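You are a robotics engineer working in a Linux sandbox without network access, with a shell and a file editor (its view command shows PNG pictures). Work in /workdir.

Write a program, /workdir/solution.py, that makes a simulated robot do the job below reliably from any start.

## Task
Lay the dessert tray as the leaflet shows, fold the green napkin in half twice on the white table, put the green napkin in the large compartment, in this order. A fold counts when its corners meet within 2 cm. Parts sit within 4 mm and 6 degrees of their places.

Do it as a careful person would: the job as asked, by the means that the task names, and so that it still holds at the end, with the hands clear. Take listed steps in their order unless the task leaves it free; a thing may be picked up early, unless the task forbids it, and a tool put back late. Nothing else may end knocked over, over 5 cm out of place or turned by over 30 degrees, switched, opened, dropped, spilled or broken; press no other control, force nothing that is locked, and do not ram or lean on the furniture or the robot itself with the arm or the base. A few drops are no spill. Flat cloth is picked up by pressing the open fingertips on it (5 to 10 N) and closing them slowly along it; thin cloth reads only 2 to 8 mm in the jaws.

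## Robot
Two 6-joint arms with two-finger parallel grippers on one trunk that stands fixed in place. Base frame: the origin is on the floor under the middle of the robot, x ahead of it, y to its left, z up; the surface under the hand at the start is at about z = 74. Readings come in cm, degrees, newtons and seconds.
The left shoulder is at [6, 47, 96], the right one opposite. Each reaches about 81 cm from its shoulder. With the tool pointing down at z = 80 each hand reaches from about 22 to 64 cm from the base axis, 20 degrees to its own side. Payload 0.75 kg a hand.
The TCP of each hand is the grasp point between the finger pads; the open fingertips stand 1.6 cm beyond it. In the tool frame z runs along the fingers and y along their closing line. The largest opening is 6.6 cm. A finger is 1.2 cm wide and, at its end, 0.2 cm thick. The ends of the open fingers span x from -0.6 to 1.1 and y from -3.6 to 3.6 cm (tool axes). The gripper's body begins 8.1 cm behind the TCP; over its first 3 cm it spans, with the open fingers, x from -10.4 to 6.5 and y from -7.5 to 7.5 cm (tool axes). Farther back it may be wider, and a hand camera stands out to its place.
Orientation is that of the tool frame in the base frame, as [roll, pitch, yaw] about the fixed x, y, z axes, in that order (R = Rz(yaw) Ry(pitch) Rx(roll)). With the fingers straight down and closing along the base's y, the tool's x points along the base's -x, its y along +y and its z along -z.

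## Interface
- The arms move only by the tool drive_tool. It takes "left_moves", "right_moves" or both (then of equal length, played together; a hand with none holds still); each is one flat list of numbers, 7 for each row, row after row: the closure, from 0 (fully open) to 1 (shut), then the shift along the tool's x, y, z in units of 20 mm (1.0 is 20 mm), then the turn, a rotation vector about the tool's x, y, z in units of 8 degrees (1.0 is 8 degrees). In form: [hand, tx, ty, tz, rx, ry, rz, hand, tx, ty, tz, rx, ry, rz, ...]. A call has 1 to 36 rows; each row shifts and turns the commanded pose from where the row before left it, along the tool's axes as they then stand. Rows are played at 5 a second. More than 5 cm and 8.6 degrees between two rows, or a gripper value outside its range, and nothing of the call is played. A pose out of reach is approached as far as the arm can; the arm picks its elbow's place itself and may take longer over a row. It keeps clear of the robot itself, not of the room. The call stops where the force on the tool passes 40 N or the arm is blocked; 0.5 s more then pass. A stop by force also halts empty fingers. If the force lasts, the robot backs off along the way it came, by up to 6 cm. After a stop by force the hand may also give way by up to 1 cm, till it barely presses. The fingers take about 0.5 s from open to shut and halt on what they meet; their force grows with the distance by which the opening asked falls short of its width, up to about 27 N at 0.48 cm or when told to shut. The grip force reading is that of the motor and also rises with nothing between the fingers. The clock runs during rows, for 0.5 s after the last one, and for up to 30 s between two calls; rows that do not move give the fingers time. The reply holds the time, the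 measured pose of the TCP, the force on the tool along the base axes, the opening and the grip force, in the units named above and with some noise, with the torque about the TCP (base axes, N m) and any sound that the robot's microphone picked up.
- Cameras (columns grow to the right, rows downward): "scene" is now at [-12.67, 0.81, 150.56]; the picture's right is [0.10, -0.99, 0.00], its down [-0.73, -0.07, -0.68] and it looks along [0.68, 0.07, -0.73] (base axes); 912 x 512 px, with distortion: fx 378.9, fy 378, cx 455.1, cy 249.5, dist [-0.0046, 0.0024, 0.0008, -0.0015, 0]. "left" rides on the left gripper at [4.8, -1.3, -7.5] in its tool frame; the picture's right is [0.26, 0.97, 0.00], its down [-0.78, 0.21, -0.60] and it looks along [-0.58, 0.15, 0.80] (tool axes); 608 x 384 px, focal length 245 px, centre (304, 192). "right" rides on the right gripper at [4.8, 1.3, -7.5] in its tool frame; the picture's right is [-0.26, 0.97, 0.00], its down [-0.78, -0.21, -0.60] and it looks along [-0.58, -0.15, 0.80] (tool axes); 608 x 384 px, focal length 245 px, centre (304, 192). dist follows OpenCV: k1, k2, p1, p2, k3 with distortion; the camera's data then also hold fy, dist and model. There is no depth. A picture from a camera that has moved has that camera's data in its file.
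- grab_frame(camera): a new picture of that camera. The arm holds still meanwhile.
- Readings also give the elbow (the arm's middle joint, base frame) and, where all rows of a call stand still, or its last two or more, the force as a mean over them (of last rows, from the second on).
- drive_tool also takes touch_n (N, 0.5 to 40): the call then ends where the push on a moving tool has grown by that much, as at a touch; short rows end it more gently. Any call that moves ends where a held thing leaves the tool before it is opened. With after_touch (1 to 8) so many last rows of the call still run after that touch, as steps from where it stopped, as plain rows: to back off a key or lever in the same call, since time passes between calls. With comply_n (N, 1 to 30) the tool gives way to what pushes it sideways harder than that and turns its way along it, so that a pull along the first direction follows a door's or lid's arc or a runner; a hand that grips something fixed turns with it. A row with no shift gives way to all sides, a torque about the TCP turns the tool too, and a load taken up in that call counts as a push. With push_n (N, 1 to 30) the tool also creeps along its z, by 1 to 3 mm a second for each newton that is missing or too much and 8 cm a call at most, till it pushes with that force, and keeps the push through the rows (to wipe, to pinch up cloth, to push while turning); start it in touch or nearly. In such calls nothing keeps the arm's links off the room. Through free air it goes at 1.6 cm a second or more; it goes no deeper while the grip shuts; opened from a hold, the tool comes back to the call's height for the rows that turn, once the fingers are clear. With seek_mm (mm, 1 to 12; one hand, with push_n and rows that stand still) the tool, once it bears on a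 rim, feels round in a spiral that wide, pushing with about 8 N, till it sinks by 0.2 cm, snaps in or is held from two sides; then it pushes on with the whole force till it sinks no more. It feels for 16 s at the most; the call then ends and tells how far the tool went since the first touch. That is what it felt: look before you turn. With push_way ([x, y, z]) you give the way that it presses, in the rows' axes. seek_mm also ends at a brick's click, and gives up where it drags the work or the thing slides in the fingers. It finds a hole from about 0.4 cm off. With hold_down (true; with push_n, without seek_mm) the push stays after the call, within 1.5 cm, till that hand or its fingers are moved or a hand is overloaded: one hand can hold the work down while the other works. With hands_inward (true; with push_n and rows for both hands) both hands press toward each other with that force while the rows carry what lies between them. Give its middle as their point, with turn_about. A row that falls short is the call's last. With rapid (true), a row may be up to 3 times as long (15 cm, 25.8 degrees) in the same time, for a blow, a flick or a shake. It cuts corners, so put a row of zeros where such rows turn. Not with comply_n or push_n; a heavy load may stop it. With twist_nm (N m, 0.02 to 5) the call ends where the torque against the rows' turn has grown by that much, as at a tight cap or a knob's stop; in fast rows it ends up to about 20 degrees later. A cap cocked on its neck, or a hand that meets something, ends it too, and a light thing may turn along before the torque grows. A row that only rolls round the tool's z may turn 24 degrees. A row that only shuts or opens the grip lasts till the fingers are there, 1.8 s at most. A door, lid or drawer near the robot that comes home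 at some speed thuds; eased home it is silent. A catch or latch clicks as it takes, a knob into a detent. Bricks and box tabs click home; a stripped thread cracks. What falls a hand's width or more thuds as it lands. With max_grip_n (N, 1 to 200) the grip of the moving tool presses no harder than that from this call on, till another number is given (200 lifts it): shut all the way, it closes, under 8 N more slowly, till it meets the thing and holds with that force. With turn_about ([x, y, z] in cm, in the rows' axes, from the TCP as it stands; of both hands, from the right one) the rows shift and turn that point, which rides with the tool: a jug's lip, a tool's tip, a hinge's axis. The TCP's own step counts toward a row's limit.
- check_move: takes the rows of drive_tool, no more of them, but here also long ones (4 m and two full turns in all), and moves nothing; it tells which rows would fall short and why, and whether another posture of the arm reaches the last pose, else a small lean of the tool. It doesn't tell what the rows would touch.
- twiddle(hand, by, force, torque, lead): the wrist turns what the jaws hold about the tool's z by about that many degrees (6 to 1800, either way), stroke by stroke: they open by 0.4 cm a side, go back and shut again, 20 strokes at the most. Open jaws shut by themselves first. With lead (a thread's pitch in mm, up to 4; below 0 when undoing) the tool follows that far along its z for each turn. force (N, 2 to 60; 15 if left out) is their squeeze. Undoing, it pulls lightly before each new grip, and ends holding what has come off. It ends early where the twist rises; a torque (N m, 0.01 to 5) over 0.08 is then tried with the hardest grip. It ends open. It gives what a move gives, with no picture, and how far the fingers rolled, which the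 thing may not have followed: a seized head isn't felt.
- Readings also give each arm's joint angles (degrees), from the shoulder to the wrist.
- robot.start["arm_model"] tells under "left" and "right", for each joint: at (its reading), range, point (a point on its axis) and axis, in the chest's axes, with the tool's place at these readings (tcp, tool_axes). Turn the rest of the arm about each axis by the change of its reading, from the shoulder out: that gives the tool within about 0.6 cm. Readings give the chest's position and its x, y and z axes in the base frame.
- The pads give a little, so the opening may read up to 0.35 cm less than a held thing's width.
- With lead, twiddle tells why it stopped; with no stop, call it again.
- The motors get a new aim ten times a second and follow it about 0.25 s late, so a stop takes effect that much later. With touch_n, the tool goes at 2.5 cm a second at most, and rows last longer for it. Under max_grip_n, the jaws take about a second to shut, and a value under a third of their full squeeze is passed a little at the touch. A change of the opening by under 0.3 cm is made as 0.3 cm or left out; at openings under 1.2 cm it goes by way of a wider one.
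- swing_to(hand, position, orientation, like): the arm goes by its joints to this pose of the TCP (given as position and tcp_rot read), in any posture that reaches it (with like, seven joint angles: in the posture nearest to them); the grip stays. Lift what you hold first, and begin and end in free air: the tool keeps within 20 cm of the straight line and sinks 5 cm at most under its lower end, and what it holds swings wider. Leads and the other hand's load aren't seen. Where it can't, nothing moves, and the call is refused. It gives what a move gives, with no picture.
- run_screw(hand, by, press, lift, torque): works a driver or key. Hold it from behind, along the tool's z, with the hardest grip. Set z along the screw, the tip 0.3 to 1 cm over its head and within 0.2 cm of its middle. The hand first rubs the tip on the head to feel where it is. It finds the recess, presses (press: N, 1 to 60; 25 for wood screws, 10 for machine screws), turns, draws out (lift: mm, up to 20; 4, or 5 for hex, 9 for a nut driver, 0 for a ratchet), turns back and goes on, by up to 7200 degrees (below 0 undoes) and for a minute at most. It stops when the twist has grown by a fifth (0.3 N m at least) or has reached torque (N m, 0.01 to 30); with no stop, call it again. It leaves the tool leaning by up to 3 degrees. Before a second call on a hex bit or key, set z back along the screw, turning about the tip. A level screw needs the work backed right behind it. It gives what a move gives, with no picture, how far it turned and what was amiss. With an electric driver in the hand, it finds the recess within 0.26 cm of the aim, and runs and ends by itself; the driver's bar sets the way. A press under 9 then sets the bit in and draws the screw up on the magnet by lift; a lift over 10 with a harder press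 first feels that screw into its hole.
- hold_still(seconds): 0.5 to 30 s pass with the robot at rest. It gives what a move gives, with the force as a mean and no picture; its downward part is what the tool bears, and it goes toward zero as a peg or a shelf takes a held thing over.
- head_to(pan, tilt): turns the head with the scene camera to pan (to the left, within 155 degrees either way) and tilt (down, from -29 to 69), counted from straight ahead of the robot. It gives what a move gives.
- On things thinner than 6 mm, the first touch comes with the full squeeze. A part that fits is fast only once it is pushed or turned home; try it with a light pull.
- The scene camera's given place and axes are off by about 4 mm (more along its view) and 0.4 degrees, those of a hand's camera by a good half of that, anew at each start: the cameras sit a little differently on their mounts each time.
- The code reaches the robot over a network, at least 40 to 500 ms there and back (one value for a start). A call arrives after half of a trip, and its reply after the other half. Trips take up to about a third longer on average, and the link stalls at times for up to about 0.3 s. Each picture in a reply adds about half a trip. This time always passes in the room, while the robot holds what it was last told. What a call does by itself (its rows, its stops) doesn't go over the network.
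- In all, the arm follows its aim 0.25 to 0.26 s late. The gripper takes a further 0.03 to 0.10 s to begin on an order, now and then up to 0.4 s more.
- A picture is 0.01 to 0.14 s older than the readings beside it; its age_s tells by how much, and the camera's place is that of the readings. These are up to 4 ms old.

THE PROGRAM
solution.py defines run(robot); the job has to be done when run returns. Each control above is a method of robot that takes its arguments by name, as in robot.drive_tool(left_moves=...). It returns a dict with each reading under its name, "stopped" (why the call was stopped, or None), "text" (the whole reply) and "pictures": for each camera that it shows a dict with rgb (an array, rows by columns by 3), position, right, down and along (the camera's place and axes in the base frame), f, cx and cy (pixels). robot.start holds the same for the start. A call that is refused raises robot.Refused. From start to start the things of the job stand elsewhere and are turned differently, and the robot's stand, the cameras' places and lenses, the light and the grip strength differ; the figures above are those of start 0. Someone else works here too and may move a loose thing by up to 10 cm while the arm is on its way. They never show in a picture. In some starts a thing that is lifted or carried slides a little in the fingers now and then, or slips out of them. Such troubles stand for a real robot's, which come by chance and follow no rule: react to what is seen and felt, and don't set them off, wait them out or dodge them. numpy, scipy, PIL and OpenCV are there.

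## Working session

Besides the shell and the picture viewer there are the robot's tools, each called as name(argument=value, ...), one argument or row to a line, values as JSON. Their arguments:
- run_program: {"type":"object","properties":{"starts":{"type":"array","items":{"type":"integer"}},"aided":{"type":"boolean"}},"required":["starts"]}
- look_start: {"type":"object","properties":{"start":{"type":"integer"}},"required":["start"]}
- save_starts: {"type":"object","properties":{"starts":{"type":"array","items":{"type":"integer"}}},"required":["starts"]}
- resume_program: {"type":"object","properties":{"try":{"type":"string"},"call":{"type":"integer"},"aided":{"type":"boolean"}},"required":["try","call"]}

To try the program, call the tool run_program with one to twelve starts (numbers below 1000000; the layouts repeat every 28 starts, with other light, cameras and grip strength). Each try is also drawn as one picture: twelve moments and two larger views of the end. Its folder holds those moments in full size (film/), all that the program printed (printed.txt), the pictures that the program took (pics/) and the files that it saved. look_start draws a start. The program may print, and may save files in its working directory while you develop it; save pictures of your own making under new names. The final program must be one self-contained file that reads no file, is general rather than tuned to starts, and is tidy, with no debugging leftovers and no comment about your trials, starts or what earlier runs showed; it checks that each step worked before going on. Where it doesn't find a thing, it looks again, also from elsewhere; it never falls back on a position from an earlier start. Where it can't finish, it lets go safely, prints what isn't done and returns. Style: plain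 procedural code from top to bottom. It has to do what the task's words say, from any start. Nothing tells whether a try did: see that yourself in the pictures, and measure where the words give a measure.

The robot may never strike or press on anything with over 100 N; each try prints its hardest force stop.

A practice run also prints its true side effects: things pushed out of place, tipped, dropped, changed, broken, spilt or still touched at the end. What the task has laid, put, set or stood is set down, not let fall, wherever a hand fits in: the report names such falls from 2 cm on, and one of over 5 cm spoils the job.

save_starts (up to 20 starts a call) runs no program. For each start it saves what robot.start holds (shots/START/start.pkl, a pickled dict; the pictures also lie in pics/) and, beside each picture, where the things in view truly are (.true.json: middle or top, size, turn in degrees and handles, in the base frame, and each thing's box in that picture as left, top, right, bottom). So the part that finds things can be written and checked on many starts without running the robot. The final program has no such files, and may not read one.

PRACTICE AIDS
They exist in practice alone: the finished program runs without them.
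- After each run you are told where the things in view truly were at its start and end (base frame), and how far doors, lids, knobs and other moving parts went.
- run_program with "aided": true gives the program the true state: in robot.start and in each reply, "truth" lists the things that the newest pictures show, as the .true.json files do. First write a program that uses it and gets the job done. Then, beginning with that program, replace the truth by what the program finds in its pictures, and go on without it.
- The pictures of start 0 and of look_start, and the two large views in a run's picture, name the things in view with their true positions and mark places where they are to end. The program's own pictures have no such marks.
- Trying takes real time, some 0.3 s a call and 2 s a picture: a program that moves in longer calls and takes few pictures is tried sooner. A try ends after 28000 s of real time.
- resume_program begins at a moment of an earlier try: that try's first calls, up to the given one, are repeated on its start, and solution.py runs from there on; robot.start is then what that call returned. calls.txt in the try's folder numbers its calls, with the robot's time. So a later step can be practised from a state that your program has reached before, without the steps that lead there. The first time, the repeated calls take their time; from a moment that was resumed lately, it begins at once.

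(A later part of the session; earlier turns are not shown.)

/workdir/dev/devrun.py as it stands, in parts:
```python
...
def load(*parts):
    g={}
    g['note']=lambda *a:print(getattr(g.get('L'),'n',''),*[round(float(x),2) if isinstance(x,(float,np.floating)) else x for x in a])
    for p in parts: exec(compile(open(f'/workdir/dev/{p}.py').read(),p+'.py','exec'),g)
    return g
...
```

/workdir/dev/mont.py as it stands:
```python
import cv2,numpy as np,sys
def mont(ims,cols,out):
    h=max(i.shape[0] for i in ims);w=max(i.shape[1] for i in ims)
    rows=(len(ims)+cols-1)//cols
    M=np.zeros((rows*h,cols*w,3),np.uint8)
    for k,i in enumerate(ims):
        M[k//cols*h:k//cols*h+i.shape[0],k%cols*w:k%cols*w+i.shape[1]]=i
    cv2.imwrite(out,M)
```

run_program(
  starts=[101,102,103,104,105,106,107,108,109,110,111,112],
)

```text
start 101: the program ran to its end; ended at 3048 s after 1557 calls; force stops 0; side effects: none; picture: runs/066_start101/film.png
truly, at the start (base frame, cm): dessert tray middle [55.3, -23.9, 75.0], turned -102.0 degrees; mousse glass middle [59.4, -3.7, 77.2], turned 20.0 degrees; cherry middle [62.2, 9.9, 75.0], turned 58.0 degrees; cream jug middle [49.5, -0.5, 76.5], turned 26.0 degrees; jug lid middle [53.8, 17.8, 75.3], turned 37.0 degrees; macaron middle [40.8, 14.8, 75.0], turned 160.0 degrees; small spoon middle [34.4, 1.0, 74.5], turned -145.0 degrees; green napkin middle [56.1, 34.4, 76.1], its own corners [[60.9, 31.5, 74.1], [54.0, 25.0, 74.4], [50.1, 30.8, 76.0], [64.8, 43.4, 74.1]], 21% lying open; white table top [57.5, 15.0, 74.0], turned -90.0 degrees; large compartment top [62.4, -25.4, 74.5], turned -102.0 degrees; dessert tray leaflet middle [76.0, 17.2, 87.3], turned -89.0 degrees
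truly, at the end (base frame, cm): dessert tray middle [53.9, -24.8, 75.0], turned -95.0 degrees; mousse glass middle [46.1, -17.1, 77.8], turned -135.0 degrees; cherry middle [45.9, -17.1, 81.1], turned -20.0 degrees; cream jug middle [45.3, -24.7, 77.1], turned -94.0 degrees; jug lid middle [45.3, -24.7, 80.1], turned 78.0 degrees; macaron middle [44.8, -31.5, 75.6], turned 81.0 degrees; small spoon middle [38.9, -23.8, 75.1], turned -96.0 degrees; green napkin middle [62.2, -23.4, 75.0], its own corners [[55.7, -14.6, 77.0], [55.1, -15.4, 75.1], [56.6, -14.3, 75.9], [56.6, -14.5, 75.2]], 26% lying open; white table top [57.5, 15.0, 74.0], turned -90.0 degrees; large compartment top [61.2, -25.4, 74.5], turned -95.0 degrees
truly, parts that move: light switch rocker turns from -7 (shut) to 7 (open) degrees: 7 at the start, 7 to 7 on the way, 7 at the end

start 102: the program ran to its end; ended at 3137 s after 1276 calls; force stops 0; side effects: none; picture: runs/066_start102/film.png
truly, at the start (base frame, cm): dessert tray middle [48.3, -28.4, 75.0], turned -180.0 degrees; mousse glass middle [40.9, 3.5, 77.2], turned -118.0 degrees; cherry middle [50.7, 15.2, 75.0], turned 176.0 degrees; cream jug middle [38.7, -5.9, 76.5], turned 93.0 degrees; jug lid middle [54.6, -4.5, 75.3], turned 133.0 degrees; macaron middle [38.1, 11.5, 75.0], turned -24.0 degrees; small spoon middle [29.3, 3.7, 74.5], turned 179.0 degrees; green napkin middle [45.1, 33.4, 76.8], its own corners [[49.6, 34.7, 74.1], [45.3, 26.1, 74.1], [41.5, 27.6, 75.8], [47.8, 47.8, 74.1]], 20% lying open; white table top [52.5, 10.0, 74.0], turned -90.0 degrees; large compartment top [48.3, -35.6, 74.5], turned -180.0 degrees; dessert tray leaflet middle [72.1, 20.6, 87.3], turned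 -82.0 degrees
truly, at the end (base frame, cm): dessert tray middle [40.9, -35.4, 75.0], turned -95.0 degrees; mousse glass middle [33.1, -27.7, 77.8], turned -108.0 degrees; cherry middle [33.0, -27.6, 81.1], turned 17.0 degrees; cream jug middle [32.3, -35.1, 77.1], turned -95.0 degrees; jug lid middle [32.3, -35.0, 80.1], turned -81.0 degrees; macaron middle [31.6, -41.8, 75.6], turned 94.0 degrees; small spoon middle [26.0, -33.9, 75.1], turned -96.0 degrees; green napkin middle [47.8, 8.7, 74.7], its own corners [[48.7, 24.8, 75.2], [38.7, 21.3, 74.1], [36.1, -7.5, 75.4], [50.2, -6.5, 75.6]], 59% lying open; white table top [52.5, 10.0, 74.0], turned -90.0 degrees; large compartment top [48.1, -36.0, 74.5], turned -95.0 degrees
truly, parts that move: light switch rocker turns from -7 (shut) to 7 (open) degrees: 7 at the start, 7 to 7 on the way, 7 at the end
Not done: the napkin could not be spread out

start 103: the program ran to its end; ended at 1455 s after 756 calls; force stops 0; side effects: none; picture: runs/066_start103/film.png
truly, at the start (base frame, cm): dessert tray middle [41.5, -35.6, 75.0], turned -178.0 degrees; mousse glass middle [53.6, 4.3, 77.2], turned 6.0 degrees; cherry middle [68.1, -14.9, 75.0], turned 120.0 degrees; cream jug middle [50.0, -7.3, 76.5], turned 169.0 degrees; jug lid middle [38.6, 1.8, 75.3], turned 149.0 degrees; macaron middle [45.0, 4.1, 75.0], turned -95.0 degrees; small spoon middle [33.4, -8.3, 74.5], turned -49.0 degrees; green napkin middle [44.3, 26.5, 76.3], its own corners [[51.0, 24.0, 74.1], [47.3, 16.7, 74.7], [36.5, 23.4, 74.1], [53.4, 37.9, 74.1]], 24% lying open; large compartment top [41.8, -42.8, 74.5], turned -178.0 degrees
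truly, at the end (base frame, cm): dessert tray middle [41.9, -35.7, 75.0], turned -180.0 degrees; mousse glass middle [49.0, -27.2, 77.8], turned -55.0 degrees; cherry middle [49.0, -27.0, 81.1], turned 28.0 degrees; cream jug middle [41.5, -27.1, 77.1], turned 179.0 degrees; jug lid middle [41.5, -27.2, 80.1], turned 13.0 degrees; macaron middle [34.6, -27.0, 75.6], turned 173.0 degrees; small spoon middle [42.1, -20.3, 75.1], turned 180.0 degrees; green napkin middle [43.8, -44.0, 75.1], its own corners [[51.9, -36.4, 74.7], [50.6, -36.3, 74.8], [51.7, -36.4, 75.0], [50.9, -36.2, 74.9]], 26% lying open; white table top [57.5, 5.0, 74.0], turned -90.0 degrees; large compartment top [41.9, -43.0, 74.5], turned -180.0 degrees
truly, parts that move: light switch rocker turns from -7 (shut) to 7 (open) degrees: 7 at the start, 7 to 7 on the way, 7 at the end

start 104: the program ran to its end; ended at 2754 s after 1257 calls; force stops 0; side effects: none; picture: runs/066_start104/film.png
truly, at the start (base frame, cm): dessert tray middle [49.3, -33.7, 75.0], turned -91.0 degrees; mousse glass middle [36.3, 9.3, 77.2], turned -101.0 degrees; cherry middle [47.8, -12.2, 75.0], turned 8.0 degrees; cream jug middle [36.9, 18.0, 76.5], turned -42.0 degrees; jug lid middle [53.4, -3.2, 75.3], turned -116.0 degrees; macaron middle [30.7, -5.1, 75.0], turned 49.0 degrees; small spoon middle [47.5, 6.9, 74.5], turned 169.0 degrees; green napkin middle [47.2, 29.5, 76.5], its own corners [[53.1, 28.2, 74.1], [47.9, 20.2, 75.1], [40.7, 29.3, 74.1], [53.2, 40.4, 74.1]], 20% lying open; white table top [52.5, 10.0, 74.0], turned -90.0 degrees; large compartment top [56.5, -33.8, 74.5], turned -91.0 degrees
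truly, at the end (base frame, cm): dessert tray middle [49.3, -33.7, 75.0], turned -91.0 degrees; mousse glass middle [41.0, -26.5, 77.8], turned -29.0 degrees; cherry middle [41.0, -26.6, 81.1], turned 143.0 degrees; cream jug middle [40.8, -34.1, 77.1], turned -92.0 degrees; jug lid middle [40.8, -34.2, 80.1], turned 139.0 degrees; macaron middle [40.7, -40.9, 75.6], turned 10.0 degrees; small spoon middle [34.2, -33.2, 75.1], turned -91.0 degrees; green napkin middle [54.4, -33.3, 75.1], its own corners [[49.3, -23.5, 76.0], [49.1, -22.9, 75.6], [48.9, -24.8, 75.6], [51.3, -33.1, 74.8]], 25% lying open; white table top [52.5, 10.0, 74.0], turned -90.0 degrees; large compartment top [56.5, -33.8, 74.5], turned -91.0 degrees
truly, parts that move: light switch rocker turns from -7 (shut) to 7 (open) degrees: 7 at the start, 7 to 7 on the way, 7 at the end

start 105: the program ran to its end; ended at 2697 s after 1161 calls; force stops 2, the hardest at 52 N; side effects: none; picture: runs/066_start105/film.png
truly, at the start (base frame, cm): dessert tray middle [48.5, -42.2, 75.0], turned -101.0 degrees; mousse glass middle [41.7, -20.4, 77.2], turned -137.0 degrees; cherry middle [49.8, -15.4, 75.0], turned -80.0 degrees; cream jug middle [49.9, -22.6, 76.5], turned -73.0 degrees; jug lid middle [27.5, -4.9, 75.3], turned 83.0 degrees; macaron middle [63.3, -21.0, 75.0], turned -24.0 degrees; small spoon middle [34.2, 2.9, 74.5], turned 84.0 degrees; green napkin middle [52.4, 15.4, 76.1], its own corners [[60.3, 13.3, 74.4], [53.7, 4.2, 74.1], [46.5, 13.5, 75.0], [54.8, 29.3, 74.1]], 27% lying open; white table top [57.5, -5.0, 74.0], turned -90.0 degrees; large compartment top [55.6, -43.6, 74.5], turned -101.0 degrees; dessert tray leaflet middle [68.1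, 6.3, 87.3], turned -87.0 degrees
truly, at the end (base frame, cm): dessert tray middle [42.8, -41.3, 75.0], turned -99.0 degrees; mousse glass middle [35.6, -33.0, 77.8], turned 79.0 degrees; cherry middle [35.4, -33.1, 81.1], turned 46.0 degrees; cream jug middle [34.4, -40.5, 77.1], turned -101.0 degrees; jug lid middle [34.4, -40.6, 80.1], turned 135.0 degrees; macaron middle [33.3, -47.2, 75.6], turned 28.0 degrees; small spoon middle [28.0, -39.0, 75.1], turned -98.0 degrees; green napkin middle [39.6, 16.5, 75.1], its own corners [[49.4, 8.4, 75.2], [45.8, 34.9, 74.1], [38.1, 19.4, 74.1], [28.4, 3.0, 74.1]], 37% lying open; white table top [57.5, -5.0, 74.0], turned -90.0 degrees; large compartment top [50.0, -42.5, 74.5], turned -99.0 degrees
Not done: the napkin could not be spread out

start 106: the program ran to its end; ended at 2666 s after 1180 calls; force stops 0; side effects: none; picture: runs/066_start106/film.png
truly, at the start (base frame, cm): dessert tray middle [52.0, -37.5, 75.0], turned -98.0 degrees; mousse glass middle [43.5, -7.6, 77.2], turned -62.0 degrees; cherry middle [53.8, -2.2, 75.0], turned -83.0 degrees; cream jug middle [60.4, -17.8, 76.5], turned -42.0 degrees; jug lid middle [60.3, -6.6, 75.3], turned -166.0 degrees; macaron middle [38.4, -19.4, 75.0], turned -153.0 degrees; small spoon middle [48.4, -17.0, 74.5], turned -20.0 degrees; green napkin middle [47.2, 17.4, 76.2], its own corners [[51.4, 16.2, 74.1], [50.3, 7.3, 75.3], [40.5, 14.9, 74.6], [48.1, 29.2, 74.1]], 19% lying open; white table top [62.5, 0.0, 74.0], turned -90.0 degrees; large compartment top [59.2, -38.5, 74.5], turned -98.0 degrees
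truly, at the end (base frame, cm): dessert tray middle [52.1, -37.5, 75.0], turned -98.0 degrees; mousse glass middle [44.7, -29.2, 77.8], turned 130.0 degrees; cherry middle [44.8, -29.4, 81.1], turned 163.0 degrees; cream jug middle [43.7, -36.8, 77.1], turned -100.0 degrees; jug lid middle [43.7, -36.8, 80.1], turned -86.0 degrees; macaron middle [42.6, -43.6, 75.6], turned 153.0 degrees; small spoon middle [37.3, -35.4, 75.1], turned -99.0 degrees; green napkin middle [43.0, 7.5, 74.7], its own corners [[53.7, -10.3, 74.1], [32.5, -5.5, 74.1], [34.2, 24.2, 74.1], [57.0, 20.5, 75.8]], 67% lying open; white table top [62.5, 0.0, 74.0], turned -90.0 degrees; large compartment top [59.2, -38.5, 74.5], turned -98.0 degrees
Not done: the napkin could not be spread out

start 107: the program ran to its end; ended at 2733 s after 1173 calls; force stops 0; side effects: none; picture: runs/066_start107/film.png
truly, at the start (base frame, cm): dessert tray middle [58.2, -38.3, 75.0], turned 80.0 degrees; mousse glass middle [36.9, -15.8, 77.2], turned 90.0 degrees; cherry middle [43.6, -9.2, 75.0], turned 107.0 degrees; cream jug middle [54.9, -18.6, 76.5], turned -154.0 degrees; jug lid middle [59.9, -10.6, 75.3], turned 75.0 degrees; macaron middle [57.0, -3.2, 75.0], turned 27.0 degrees; small spoon middle [25.1, -19.7, 74.5], turned -113.0 degrees; green napkin middle [51.0, 19.8, 76.0], its own corners [[55.7, 14.7, 74.1], [48.9, 8.7, 75.7], [44.3, 25.9, 77.4], [58.0, 29.0, 74.1]], 19% lying open; white table top [52.5, 0.0, 74.0], turned -90.0 degrees; large compartment top [51.1, -37.1, 74.5], turned 80.0 degrees; dessert tray leaflet middle [74.3, 7.5, 87.3], turned -90.0 degrees; light switch rocker middle [83.4, -50.0, 119.3], turned to 7.0 degrees (shut -7.0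, open 7.0)
truly, at the end (base frame, cm): dessert tray middle [58.1, -38.2, 75.0], turned 80.0 degrees; mousse glass middle [65.2, -46.6, 77.8], turned -56.0 degrees; cherry middle [65.3, -46.5, 81.1], turned 66.0 degrees; cream jug middle [66.4, -39.1, 77.1], turned 80.0 degrees; jug lid middle [66.3, -39.2, 80.1], turned 20.0 degrees; macaron middle [67.4, -32.5, 75.6], turned -104.0 degrees; small spoon middle [72.6, -40.6, 75.1], turned 80.0 degrees; green napkin middle [50.9, 11.1, 74.7], its own corners [[34.9, 10.6, 74.1], [54.7, -9.2, 75.2], [44.7, 12.3, 74.1], [53.5, 33.1, 74.4]], 50% lying open; white table top [52.5, 0.0, 74.0], turned -90.0 degrees; large compartment top [50.9, -37.0, 74.5], turned 80.0 degrees
truly, parts that move: light switch rocker turns from -7 (shut) to 7 (open) degrees: 7 at the start, 7 to 7 on the way, 7 at the end
Not done: the napkin could not be spread out

start 108: the program ran to its end; ended at 2827 s after 1232 calls; force stops 1, the hardest at 40 N; side effects: none; picture: runs/066_start108/film.png
truly, at the start (base frame, cm): dessert tray middle [54.7, -26.5, 75.0], turned -94.0 degrees; mousse glass middle [53.6, 3.4, 77.2], turned 37.0 degrees; cherry middle [31.3, -0.6, 75.0], turned -30.0 degrees; cream jug middle [38.3, -1.6, 76.5], turned 131.0 degrees; jug lid middle [51.9, -5.3, 75.3], turned 178.0 degrees; macaron middle [58.9, -5.3, 75.0], turned -76.0 degrees; small spoon middle [25.4, 8.6, 74.5], turned 67.0 degrees; green napkin middle [38.7, 25.0, 76.1], its own corners [[46.0, 24.2, 74.1], [41.4, 15.1, 74.4], [33.0, 21.4, 74.1], [41.9, 37.9, 74.1]], 23% lying open; white table top [52.5, 10.0, 74.0], turned -90.0 degrees; large compartment top [62.0, -27.0, 74.5], turned -94.0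 degrees; dessert tray leaflet middle [74.1, 10.0, 87.3], turned -90.0 degrees
truly, at the end (base frame, cm): dessert tray middle [48.4, -27.4, 75.0], turned -89.0 degrees; mousse glass middle [39.9, -20.5, 77.8], turned 23.0 degrees; cherry middle [40.0, -20.5, 81.1], turned 60.0 degrees; cream jug middle [40.0, -28.0, 77.1], turned -91.0 degrees; jug lid middle [40.0, -28.1, 80.1], turned -91.0 degrees; macaron middle [40.1, -34.8, 75.6], turned -31.0 degrees; small spoon middle [33.4, -27.4, 75.1], turned -90.0 degrees; green napkin middle [38.8, 14.3, 75.3], its own corners [[31.9, -3.7, 74.1], [39.7, 16.7, 74.1], [42.3, 25.0, 75.3], [39.6, 14.0, 74.1]], 24% lying open; white table top [52.5, 10.0, 74.0], turned -90.0 degrees; large compartment top [55.6, -27.3, 74.5], turned -89.0 degrees
truly, parts that move: light switch rocker turns from -7 (shut) to 7 (open) degrees: 7 at the start, 7 to 7 on the way, 7 at the end
Not done: the napkin could not be spread out

start 109: the program ran to its end; ended at 3413 s after 1556 calls; force stops 0; side effects: none; picture: runs/066_start109/film.png
truly, at the start (base frame, cm): dessert tray middle [53.8, -35.0, 75.0], turned 175.0 degrees; mousse glass middle [51.1, -9.5, 77.2], turned -16.0 degrees; cherry middle [62.8, -10.7, 75.0], turned 43.0 degrees; cream jug middle [43.3, 12.5, 76.5], turned -129.0 degrees; jug lid middle [60.8, 7.8, 75.3], turned 150.0 degrees; macaron middle [36.3, -21.7, 75.0], turned 152.0 degrees; small spoon middle [49.1, 1.7, 74.5], turned 40.0 degrees; green napkin middle [49.5, 24.7, 76.0], its own corners [[55.3, 25.7, 74.1], [54.3, 16.5, 75.0], [47.9, 17.8, 76.0], [47.9, 36.7, 74.1]], 22% lying open; white table top [62.5, 5.0, 74.0], turned -90.0 degrees; large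 compartment top [53.2, -42.2, 74.5], turned 175.0 degrees
truly, at the end (base frame, cm): dessert tray middle [48.8, -42.0, 75.0], turned -98.0 degrees; mousse glass middle [41.4, -34.0, 77.8], turned 50.0 degrees; cherry middle [41.2, -33.9, 81.1], turned 50.0 degrees; cream jug middle [40.3, -41.4, 77.1], turned -102.0 degrees; jug lid middle [40.3, -41.5, 80.1], turned 148.0 degrees; macaron middle [39.3, -48.0, 75.6], turned -6.0 degrees; small spoon middle [34.0, -39.9, 75.1], turned -98.0 degrees; green napkin middle [39.9, 20.0, 74.0], its own corners [[48.0, 11.1, 74.1], [48.2, 29.8, 76.5], [45.4, 4.9, 74.1], [27.7, 17.5, 63.8]], 43% lying open; white table top [62.5, 5.0, 74.0], turned -90.0 degrees; large compartment top [56.0, -43.1, 74.5], turned -98.0 degrees
Not done: the napkin could not be spread out

start 110: the program ran to its end; ended at 3221 s after 1440 calls; force stops 0; side effects: none; picture: runs/066_start110/film.png
truly, at the start (base frame, cm): dessert tray middle [48.6, -42.6, 75.0], turned -80.0 degrees; mousse glass middle [56.0, -7.5, 77.2], turned -101.0 degrees; cherry middle [62.3, -14.8, 75.0], turned 30.0 degrees; cream jug middle [43.5, -22.3, 76.5], turned 82.0 degrees; jug lid middle [53.3, -18.3, 75.3], turned 59.0 degrees; macaron middle [42.9, -4.4, 75.0], turned 15.0 degrees; small spoon middle [33.9, -18.5, 74.5], turned -46.0 degrees; green napkin middle [55.7, 11.9, 76.1], its own corners [[59.4, 10.2, 74.1], [57.4, 2.2, 75.5], [53.6, 8.5, 76.5], [56.0, 24.5, 74.1]], 19% lying open; white table top [57.5, -5.0, 74.0], turned -90.0 degrees; large compartment top [55.7, -41.4, 74.5], turned -80.0 degrees
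truly, at the end (base frame, cm): dessert tray middle [48.6, -42.6, 75.0], turned -80.0 degrees; mousse glass middle [39.0, -37.1, 77.8], turned 104.0 degrees; cherry middle [38.9, -37.1, 81.1], turned 73.0 degrees; cream jug middle [40.3, -44.7, 77.1], turned -81.0 degrees; jug lid middle [40.3, -44.7, 80.1], turned -82.0 degrees; macaron middle [41.6, -51.4, 75.6], turned 84.0 degrees; small spoon middle [33.7, -45.3, 75.1], turned -81.0 degrees; green napkin middle [53.8, 5.6, 75.0], its own corners [[40.3, 2.7, 74.1], [57.0, -11.4, 74.1], [45.7, 12.6, 74.1], [53.0, 20.0, 75.3]], 37% lying open; white table top [57.5, -5.0, 74.0], turned -90.0 degrees; large compartment top [55.7, -41.4, 74.5], turned -80.0 degrees
Not done: the napkin could not be spread out

start 111: the program ran to its end; ended at 867 s after 497 calls; force stops 0; side effects: none; picture: runs/066_start111/film.png
truly, at the start (base frame, cm): dessert tray middle [48.1, -41.1, 75.0], turned -94.0 degrees; mousse glass middle [32.4, -10.1, 77.2], turned 9.0 degrees; cherry middle [53.5, -1.4, 75.0], turned 46.0 degrees; cream jug middle [45.7, -19.4, 76.5], turned 136.0 degrees; jug lid middle [61.3, -13.3, 75.3], turned -58.0 degrees; macaron middle [59.7, 0.7, 75.0], turned -162.0 degrees; small spoon middle [37.9, 5.8, 74.5], turned 12.0 degrees; green napkin middle [54.4, 22.0, 76.2], its own corners [[60.3, 20.1, 74.1], [53.7, 12.6, 74.4], [49.4, 17.0, 74.2], [60.0, 33.4, 74.1]], 22% lying open; white table top [57.5, 5.0, 74.0], turned -90.0 degrees; large compartment top [55.4, -41.5, 74.5], turned -94.0 degrees
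truly, at the end (base frame, cm): dessert tray middle [48.1, -41.1, 75.0], turned -94.0 degrees; mousse glass middle [40.1, -33.5, 77.8], turned 109.0 degrees; cherry middle [40.0, -33.5, 81.1], turned 103.0 degrees; cream jug middle [39.7, -41.1, 77.1], turned -92.0 degrees; jug lid middle [39.7, -41.1, 80.1], turned 15.0 degrees; macaron middle [39.3, -48.0, 75.6], turned -59.0 degrees; small spoon middle [33.3, -40.0, 75.1], turned -93.0 degrees; green napkin middle [54.9, -40.5, 74.9], its own corners [[49.3, -30.9, 74.7], [49.2, -31.1, 75.2], [49.1, -30.9, 75.4], [47.9, -31.8, 75.1]], 27% lying open; white table top [57.5, 5.0, 74.0], turned -90.0 degrees; large compartment top [55.3, -41.5, 74.5], turned -94.0 degrees

start 112: the program ran to its end; ended at 2913 s after 1331 calls; force stops 0; side effects: none; picture: runs/066_start112/film.png
truly, at the start (base frame, cm): dessert tray middle [49.9, -26.4, 75.0], turned -95.0 degrees; mousse glass middle [43.3, 8.3, 77.2], turned 62.0 degrees; cherry middle [34.7, 3.6, 75.0], turned -52.0 degrees; cream jug middle [46.9, -6.0, 76.5], turned -125.0 degrees; jug lid middle [55.7, -5.9, 75.3], turned -72.0 degrees; macaron middle [55.5, 1.4, 75.0], turned -144.0 degrees; small spoon middle [28.4, 12.0, 74.5], turned 133.0 degrees; green napkin middle [46.1, 29.7, 76.3], its own corners [[51.5, 28.7, 74.1], [48.9, 20.3, 74.1], [41.5, 24.0, 74.1], [47.7, 41.0, 74.1]], 21% lying open; white table top [52.5, 10.0, 74.0], turned -90.0 degrees; large compartment top [57.1, -27.1, 74.5], turned -95.0 degrees; dessert tray leaflet middle [71.9, 15.4, 87.3], turned -86.0 degrees
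truly, at the end (base frame, cm): dessert tray middle [50.0, -26.5, 75.0], turned -96.0 degrees; mousse glass middle [42.2, -18.7, 77.8], turned 116.0 degrees; cherry middle [42.2, -18.7, 81.1], turned -133.0 degrees; cream jug middle [41.5, -26.2, 77.1], turned -100.0 degrees; jug lid middle [41.5, -26.2, 80.1], turned -20.0 degrees; macaron middle [40.8, -33.0, 75.6], turned 0.0 degrees; small spoon middle [35.2, -24.8, 75.1], turned -96.0 degrees; green napkin middle [57.2, -25.3, 75.0], its own corners [[52.3, -15.9, 76.1], [52.3, -15.9, 75.2], [51.1, -16.4, 76.3], [51.5, -16.3, 76.3]], 26% lying open; white table top [52.5, 10.0, 74.0], turned -90.0 degrees; large compartment top [57.2, -27.2, 74.5], turned -96.0 degrees
```

```bash
cd /workdir/dev; python build.py >/dev/null; ls ../runs/066_start106/pics | wc -l; ls ../runs/066_start106/pics | tail -6; cat ../runs/066_start106/pics/$(ls ../runs/066_start106/pics | grep scene.json | tail -1); echo; tail -3 ../runs/066_start106/calls.txt; grep -c grab_frame ../runs/066_start106/calls.txt; ls ../runs/066_start106
```

```text
472
983_left.json
983_left.png
991_scene.json
991_scene.png
993_right.json
993_right.png
{"position": [-12.92, 0.0, 150.11], "right": [0.0011, -1.0, 0.0], "down": [-0.7665, -0.0009, -0.6422], "along": [0.6422, 0.0007, -0.7665], "f": 418.7, "cx": 455.1, "cy": 249.5, "fy": 417.7, "dist": [-0.0046, 0.0024, 0.0008, -0.0015, 0], "model": "radial", "age_s": 0.046}
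1178 2660.1 s drive_tool
1179 2661.5 s drive_tool
1180 2666.4 s drive_tool
233
calls.txt
film
film.png
pics
printed.txt
solution.py
```

```bash
cd /workdir/dev; cat > fin.py <<'EOF'
import cv2,numpy as np,json,glob,pickle
from multiprocessing import Pool
from mont import mont
X,Y=np.meshgrid(np.arange(68,20,-.25),np.arange(42,-18,-.25),indexing='ij');P=np.dstack([X,Y,X*0+74.2])
def one(s):
    o=[]
    for f in sorted(glob.glob(f'/workdir/runs/066_start{s}/pics/*_scene.json'),key=lambda f:int(f.split('/')[-1].split('_')[0])):
        c=json.load(open(f));d=P-c['position'];z=d@c['along'];im=cv2.imread(f[:-4]+'png')
        o.append((int(f.split('/')[-1].split('_')[0]),cv2.remap(im,np.float32(c['cx']+c['f']*(d@c['right'])/z),np.float32(c['cy']+c['fy']*(d@c['down'])/z),1)))
    return o
if __name__=='__main__':
    ss=list(range(101,113))
    with Pool(2) as p: R=dict(zip(ss,p.map(one,ss)))
    pickle.dump(R,open('/tmp/fin.pkl','wb'))
    for name,grp in (('a.png',(102,105,106)),('b.png',(107,108,109)),('c.png',(110,104,101))):
        o=[]
        for s in grp:
            o+=[cv2.putText(cv2.resize(im,(100,80),interpolation=cv2.INTER_AREA),f'{s%100}:{n}',(1,77),0,.35,(0,0,255),1) for n,im in R[s] if n>200]
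            o+=[o[0]*0]*(-len(o)%19)
        mont(o,19,name)
EOF
time python fin.py
```

```text
real	0m13.153s
user	0m20.639s
sys	0m1.164s
```

View /workdir/dev/a.png

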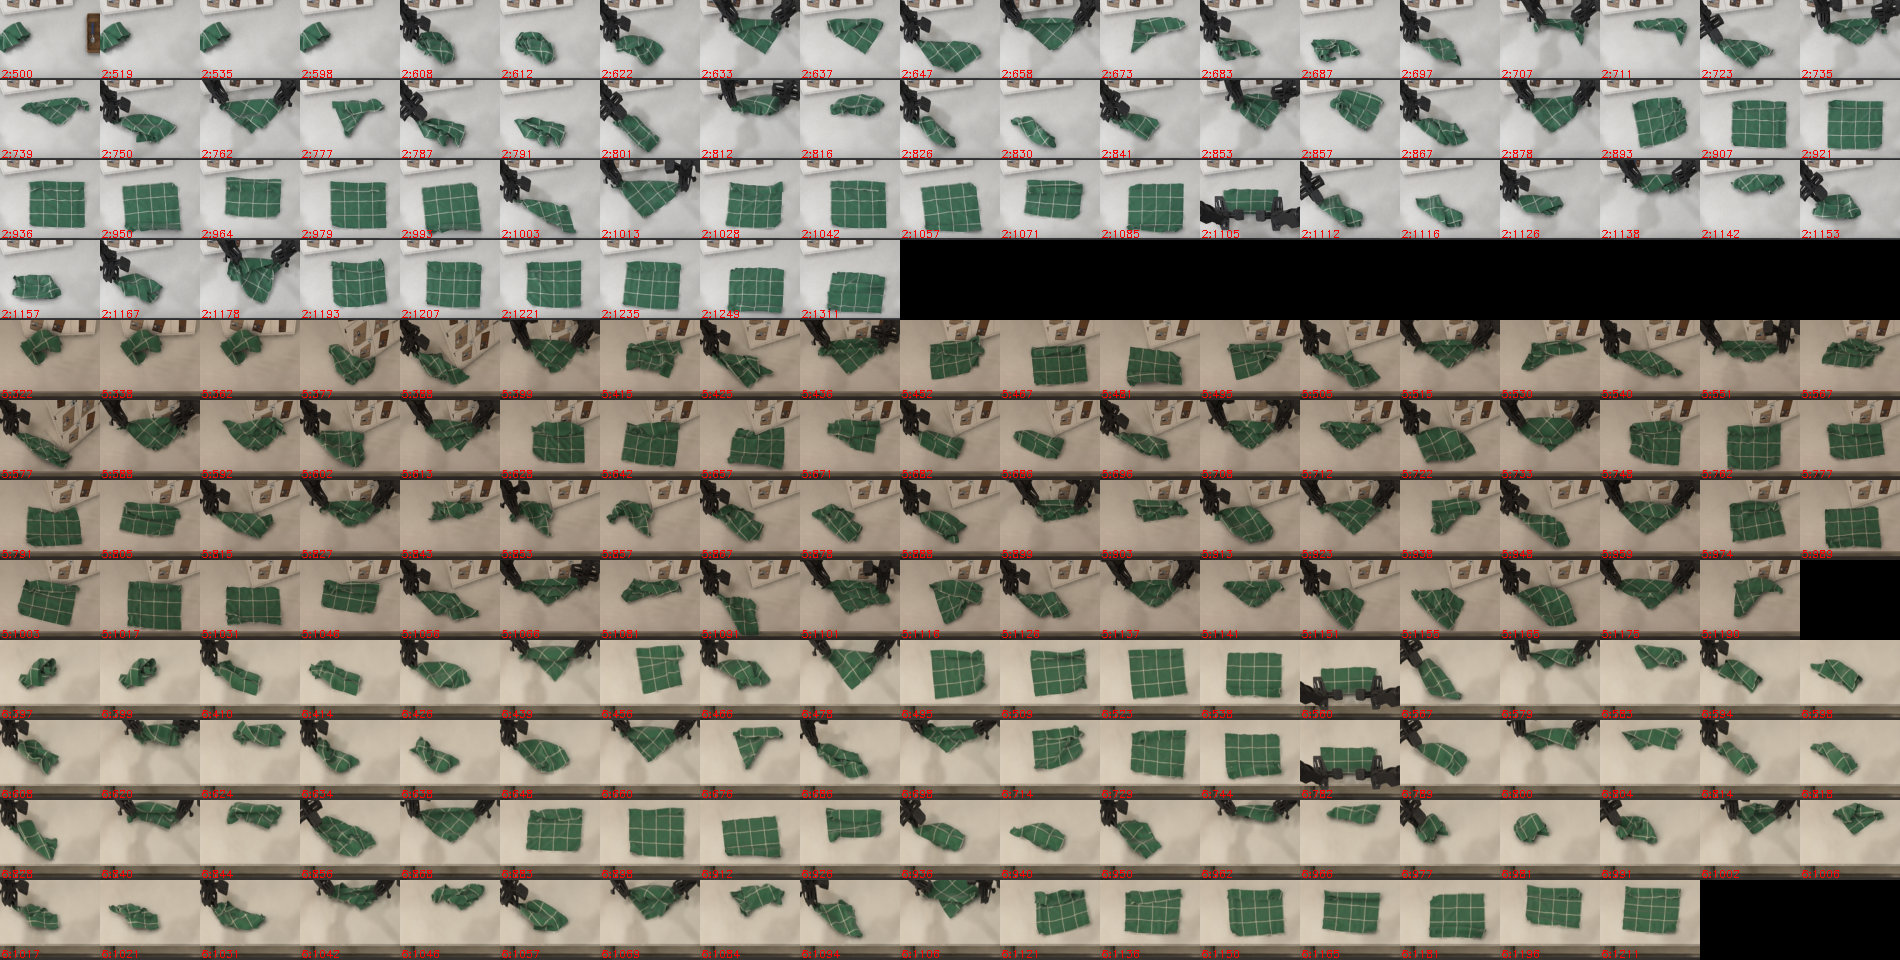

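View /workdir/dev/b.png

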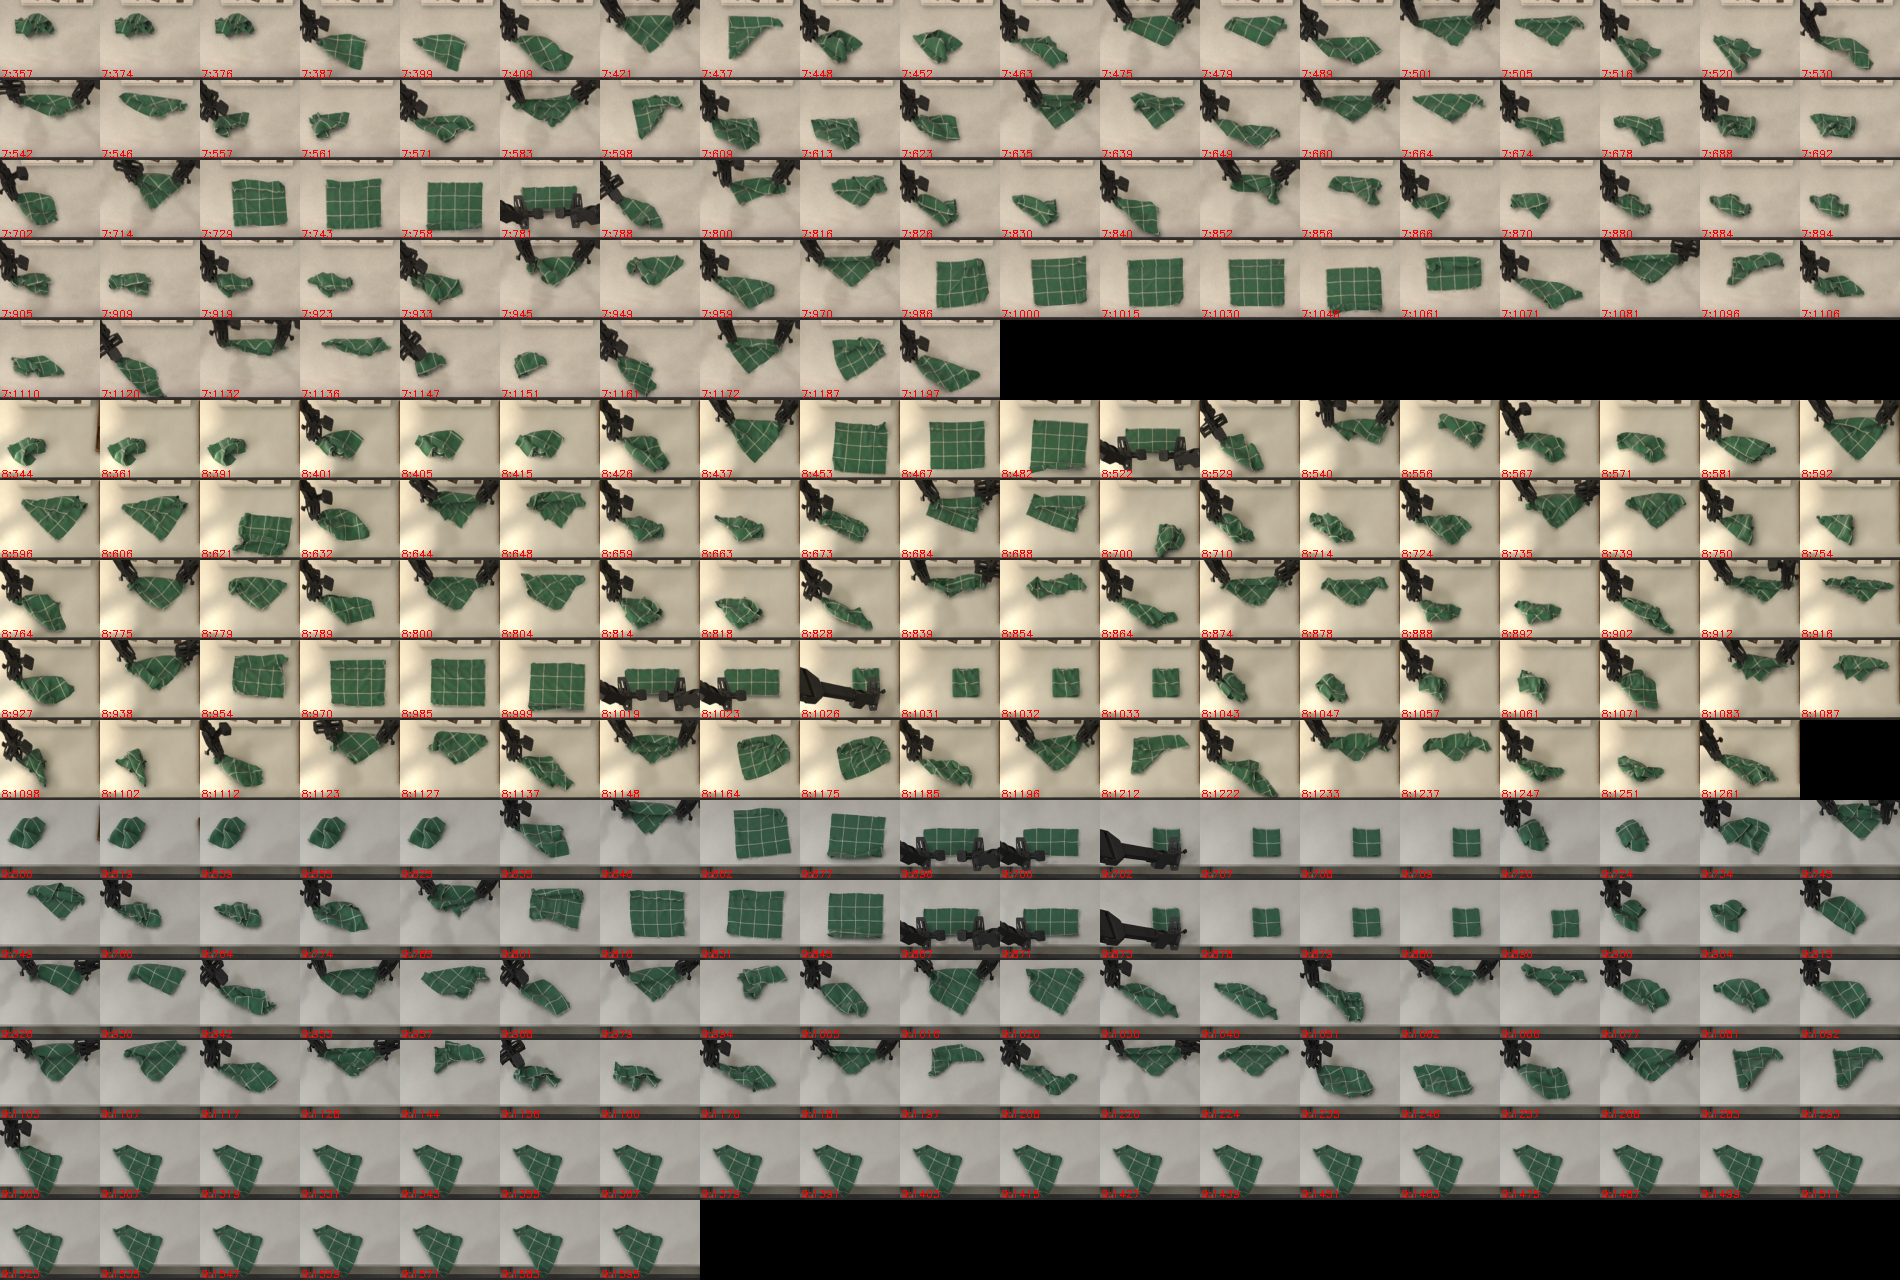

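View /workdir/dev/c.png

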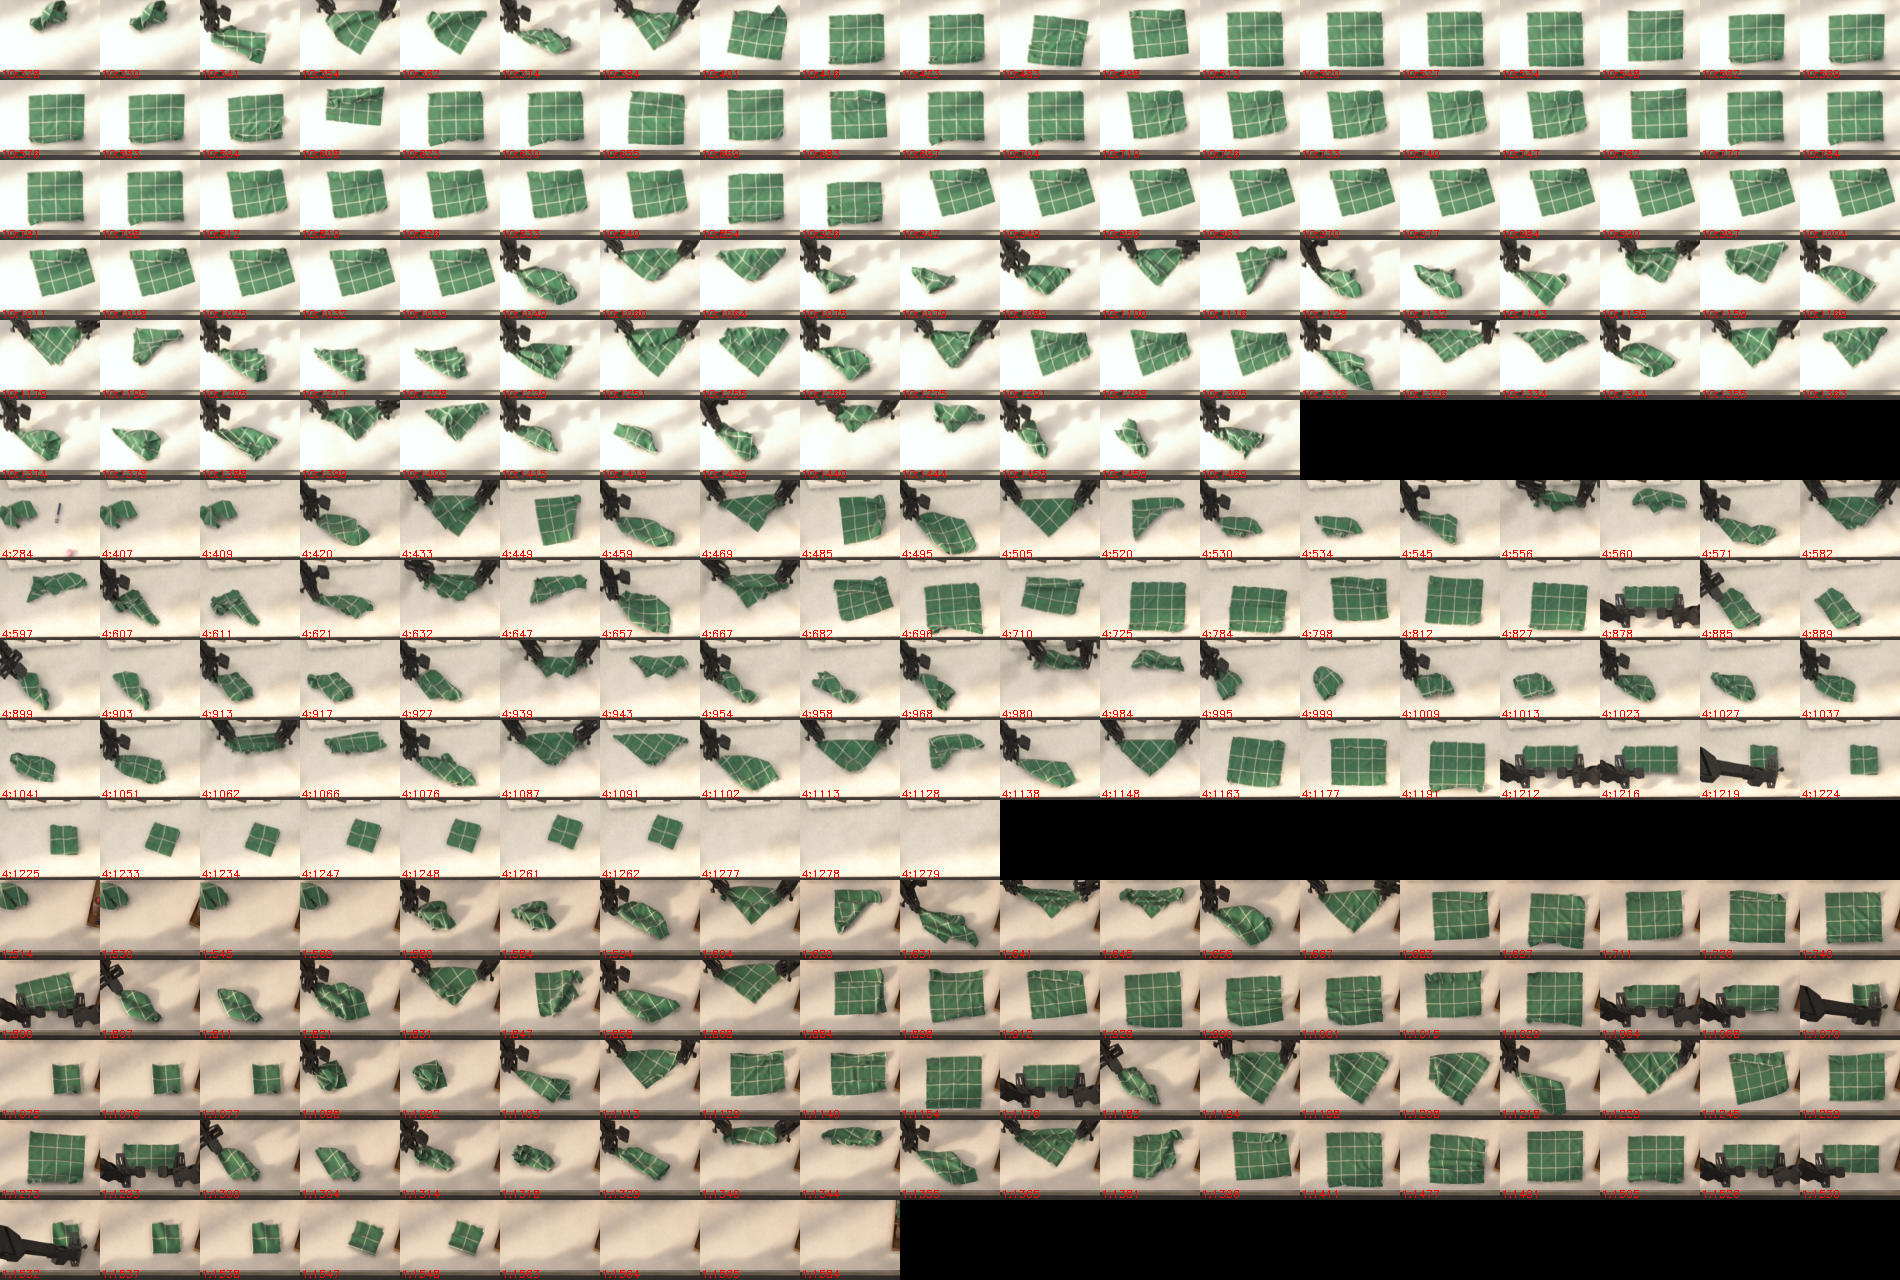

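```bash
cd /workdir/dev; grep -n "def prepare" -A32 p2_see.py; grep -n "def finger" -A26 p2_see.py; grep -n '"edge"\] =' -B8 -A3 p?_*.py | head -50; python - <<'EOF'
import cv2,glob,numpy as np
from mont import mont
o=[]
for s,a,b in((110,416,424),(110,513,521),(110,942,950),(109,1319,1332),(109,1303,1304)):
    for f in sorted(glob.glob(f'/workdir/runs/066_start{s}/pics/*.png')):
        n=int(f.split('/')[-1].split('_')[0])
        if a<=n<b-1 or n==a: o.append(cv2.putText(cv2.resize(cv2.imread(f),(560,340)),f'{s} '+f.split('/')[-1],(5,20),0,.6,(0,0,255),2))
o+=[o[0]*0]*(-len(o)%3);mont(o,3,'a.png')
EOF
```

```text
13:def prepare(camera, shot):
14-    """A picture without distortion and colour cast, in which the table's brightness is about 1."""
15-    lens = np.array([[shot["f"], 0, shot["cx"] - 0.5], [0, shot.get("fy", shot["f"]), shot["cy"] - 0.5],
16-                     [0, 0, 1]])
17-    rgb = np.asarray(shot["rgb"], np.float32)
18-    if shot.get("dist") is not None:
19-        maps = cv2.initUndistortRectifyMap(lens, np.array(shot["dist"], float), None, lens,
20-                                           rgb.shape[1::-1], cv2.CV_32FC1)
21-        rgb = np.clip(cv2.remap(rgb, *maps, cv2.INTER_CUBIC, borderMode=cv2.BORDER_REPLICATE), 0, 255)
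22-    rgb = cv2.GaussianBlur(rgb, (0, 0), 0.7)
23-    some = rgb[::4, ::4].reshape(-1, 3)
24-    pale = some[(some.min(1) > 0.62 * some.max(1)) & (some[:, 1] > 80) & (some.max(1) < 250)]
25-    if len(pale) > 300:
26-        S["white"][camera] = np.median(pale[pale[:, 1] >= np.median(pale[:, 1])], axis=0)
27-    rgb = rgb / S["white"][camera]
28-    red, green, blue = np.moveaxis(np.log(rgb + 0.06), 2, 0)
29-    pic = {"camera": camera, "lens": lens, "rgb": rgb, "light": rgb @ np.float32([0.3, 0.6, 0.1]),
30-           "warm": red - blue, "rosy": red + blue - 2 * green, "green": green - np.maximum(red, blue - 0.1),
31-           "given": (np.array(shot["position"], float), given_axes(shot))}
32-    pic["vivid"], pic["hue"] = cv2.cartToPolar(pic["warm"], pic["rosy"], angleInDegrees=True)
33-    pic["wood"] = ((pic["warm"] > 0.2) & (green - blue > 0.07) & (pic["light"] < 0.45 + pic["warm"])).astype(np.float32)
34-    pic["fingers"] = np.zeros(rgb.shape[:2], np.float32)
35-    if camera in SIDE:
36-        offset, turn = S["mount"][camera]
37-        R = pic["given"][1] @ turn.T
38-        pic["joints"], pic["gap"] = inverse(camera, pic["given"][0] - R @ offset, R), width(camera)
39-        for side in (-1, 1):
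40-            (a, a2), (b, b2) = project(pic, finger_edges(pic, side), mount(camera, S["error"][camera]))
41-            wedge = np.int32([a + 900 * unit(a2 - a), a, b, b + 900 * unit(b2 - b)])
42-            cv2.fillPoly(pic["fingers"], [wedge], 1.0)
43-            cv2.line(pic["fingers"], np.int32(a + 165 * unit(a2 - a)).tolist(), wedge[0].tolist(), 1.0, 60)
44-        pic["fingers"] = cv2.dilate(pic["fingers"], np.ones((5, 5)))
45-    pic["eye"] = eye(pic, S["error"][camera])
106:def finger_edges(pic, side):
107-    return (FINGER_EDGES + [0, pic["gap"] / 2, 0]) * [1, side, 1]
108-
109-
110-def match_fingers(pics, reach=18):
111-    """Points on the fingers' edges (tool frame), with the pixels and normals at which they are seen."""
112-    pic, light = pics[0], np.mean([p["light"] for p in pics], axis=0)
113-    points, along, outward = [], [], []
114-    for side in (-1, 1):
115-        edges = finger_edges(pic, side)
116-        for edge, other in (edges, edges[::-1]):
117-            for t in np.linspace(0.1, 0.9, 6):
118-                points.append(edge[0] + t * (edge[1] - edge[0]))
119-                along.append(edge[1] - edge[0])
120-                outward.append(edge[1] - other[1])
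121-    view = mount(pic["camera"], S["error"][pic["camera"]])
122-    pixels, normals, _ = across(pic, np.array(points), np.array(along), np.array(outward), view)
123-    n = normals[:, None]
124-    pixels, ok = snap(pixels, normals, reach,
125-                      lambda q: (sample(light, q + n) - sample(light, q - n))
126-                      * (sample(light, q - 3 * n) < 0.5), 0.06)
127-    return np.array(points)[ok], pixels[ok], normals[ok]
128-
129-
130-# ---------------------------------------------------------------- the tray
131-
132-TRAY_HALF = np.array([11.3, 18.5])
```

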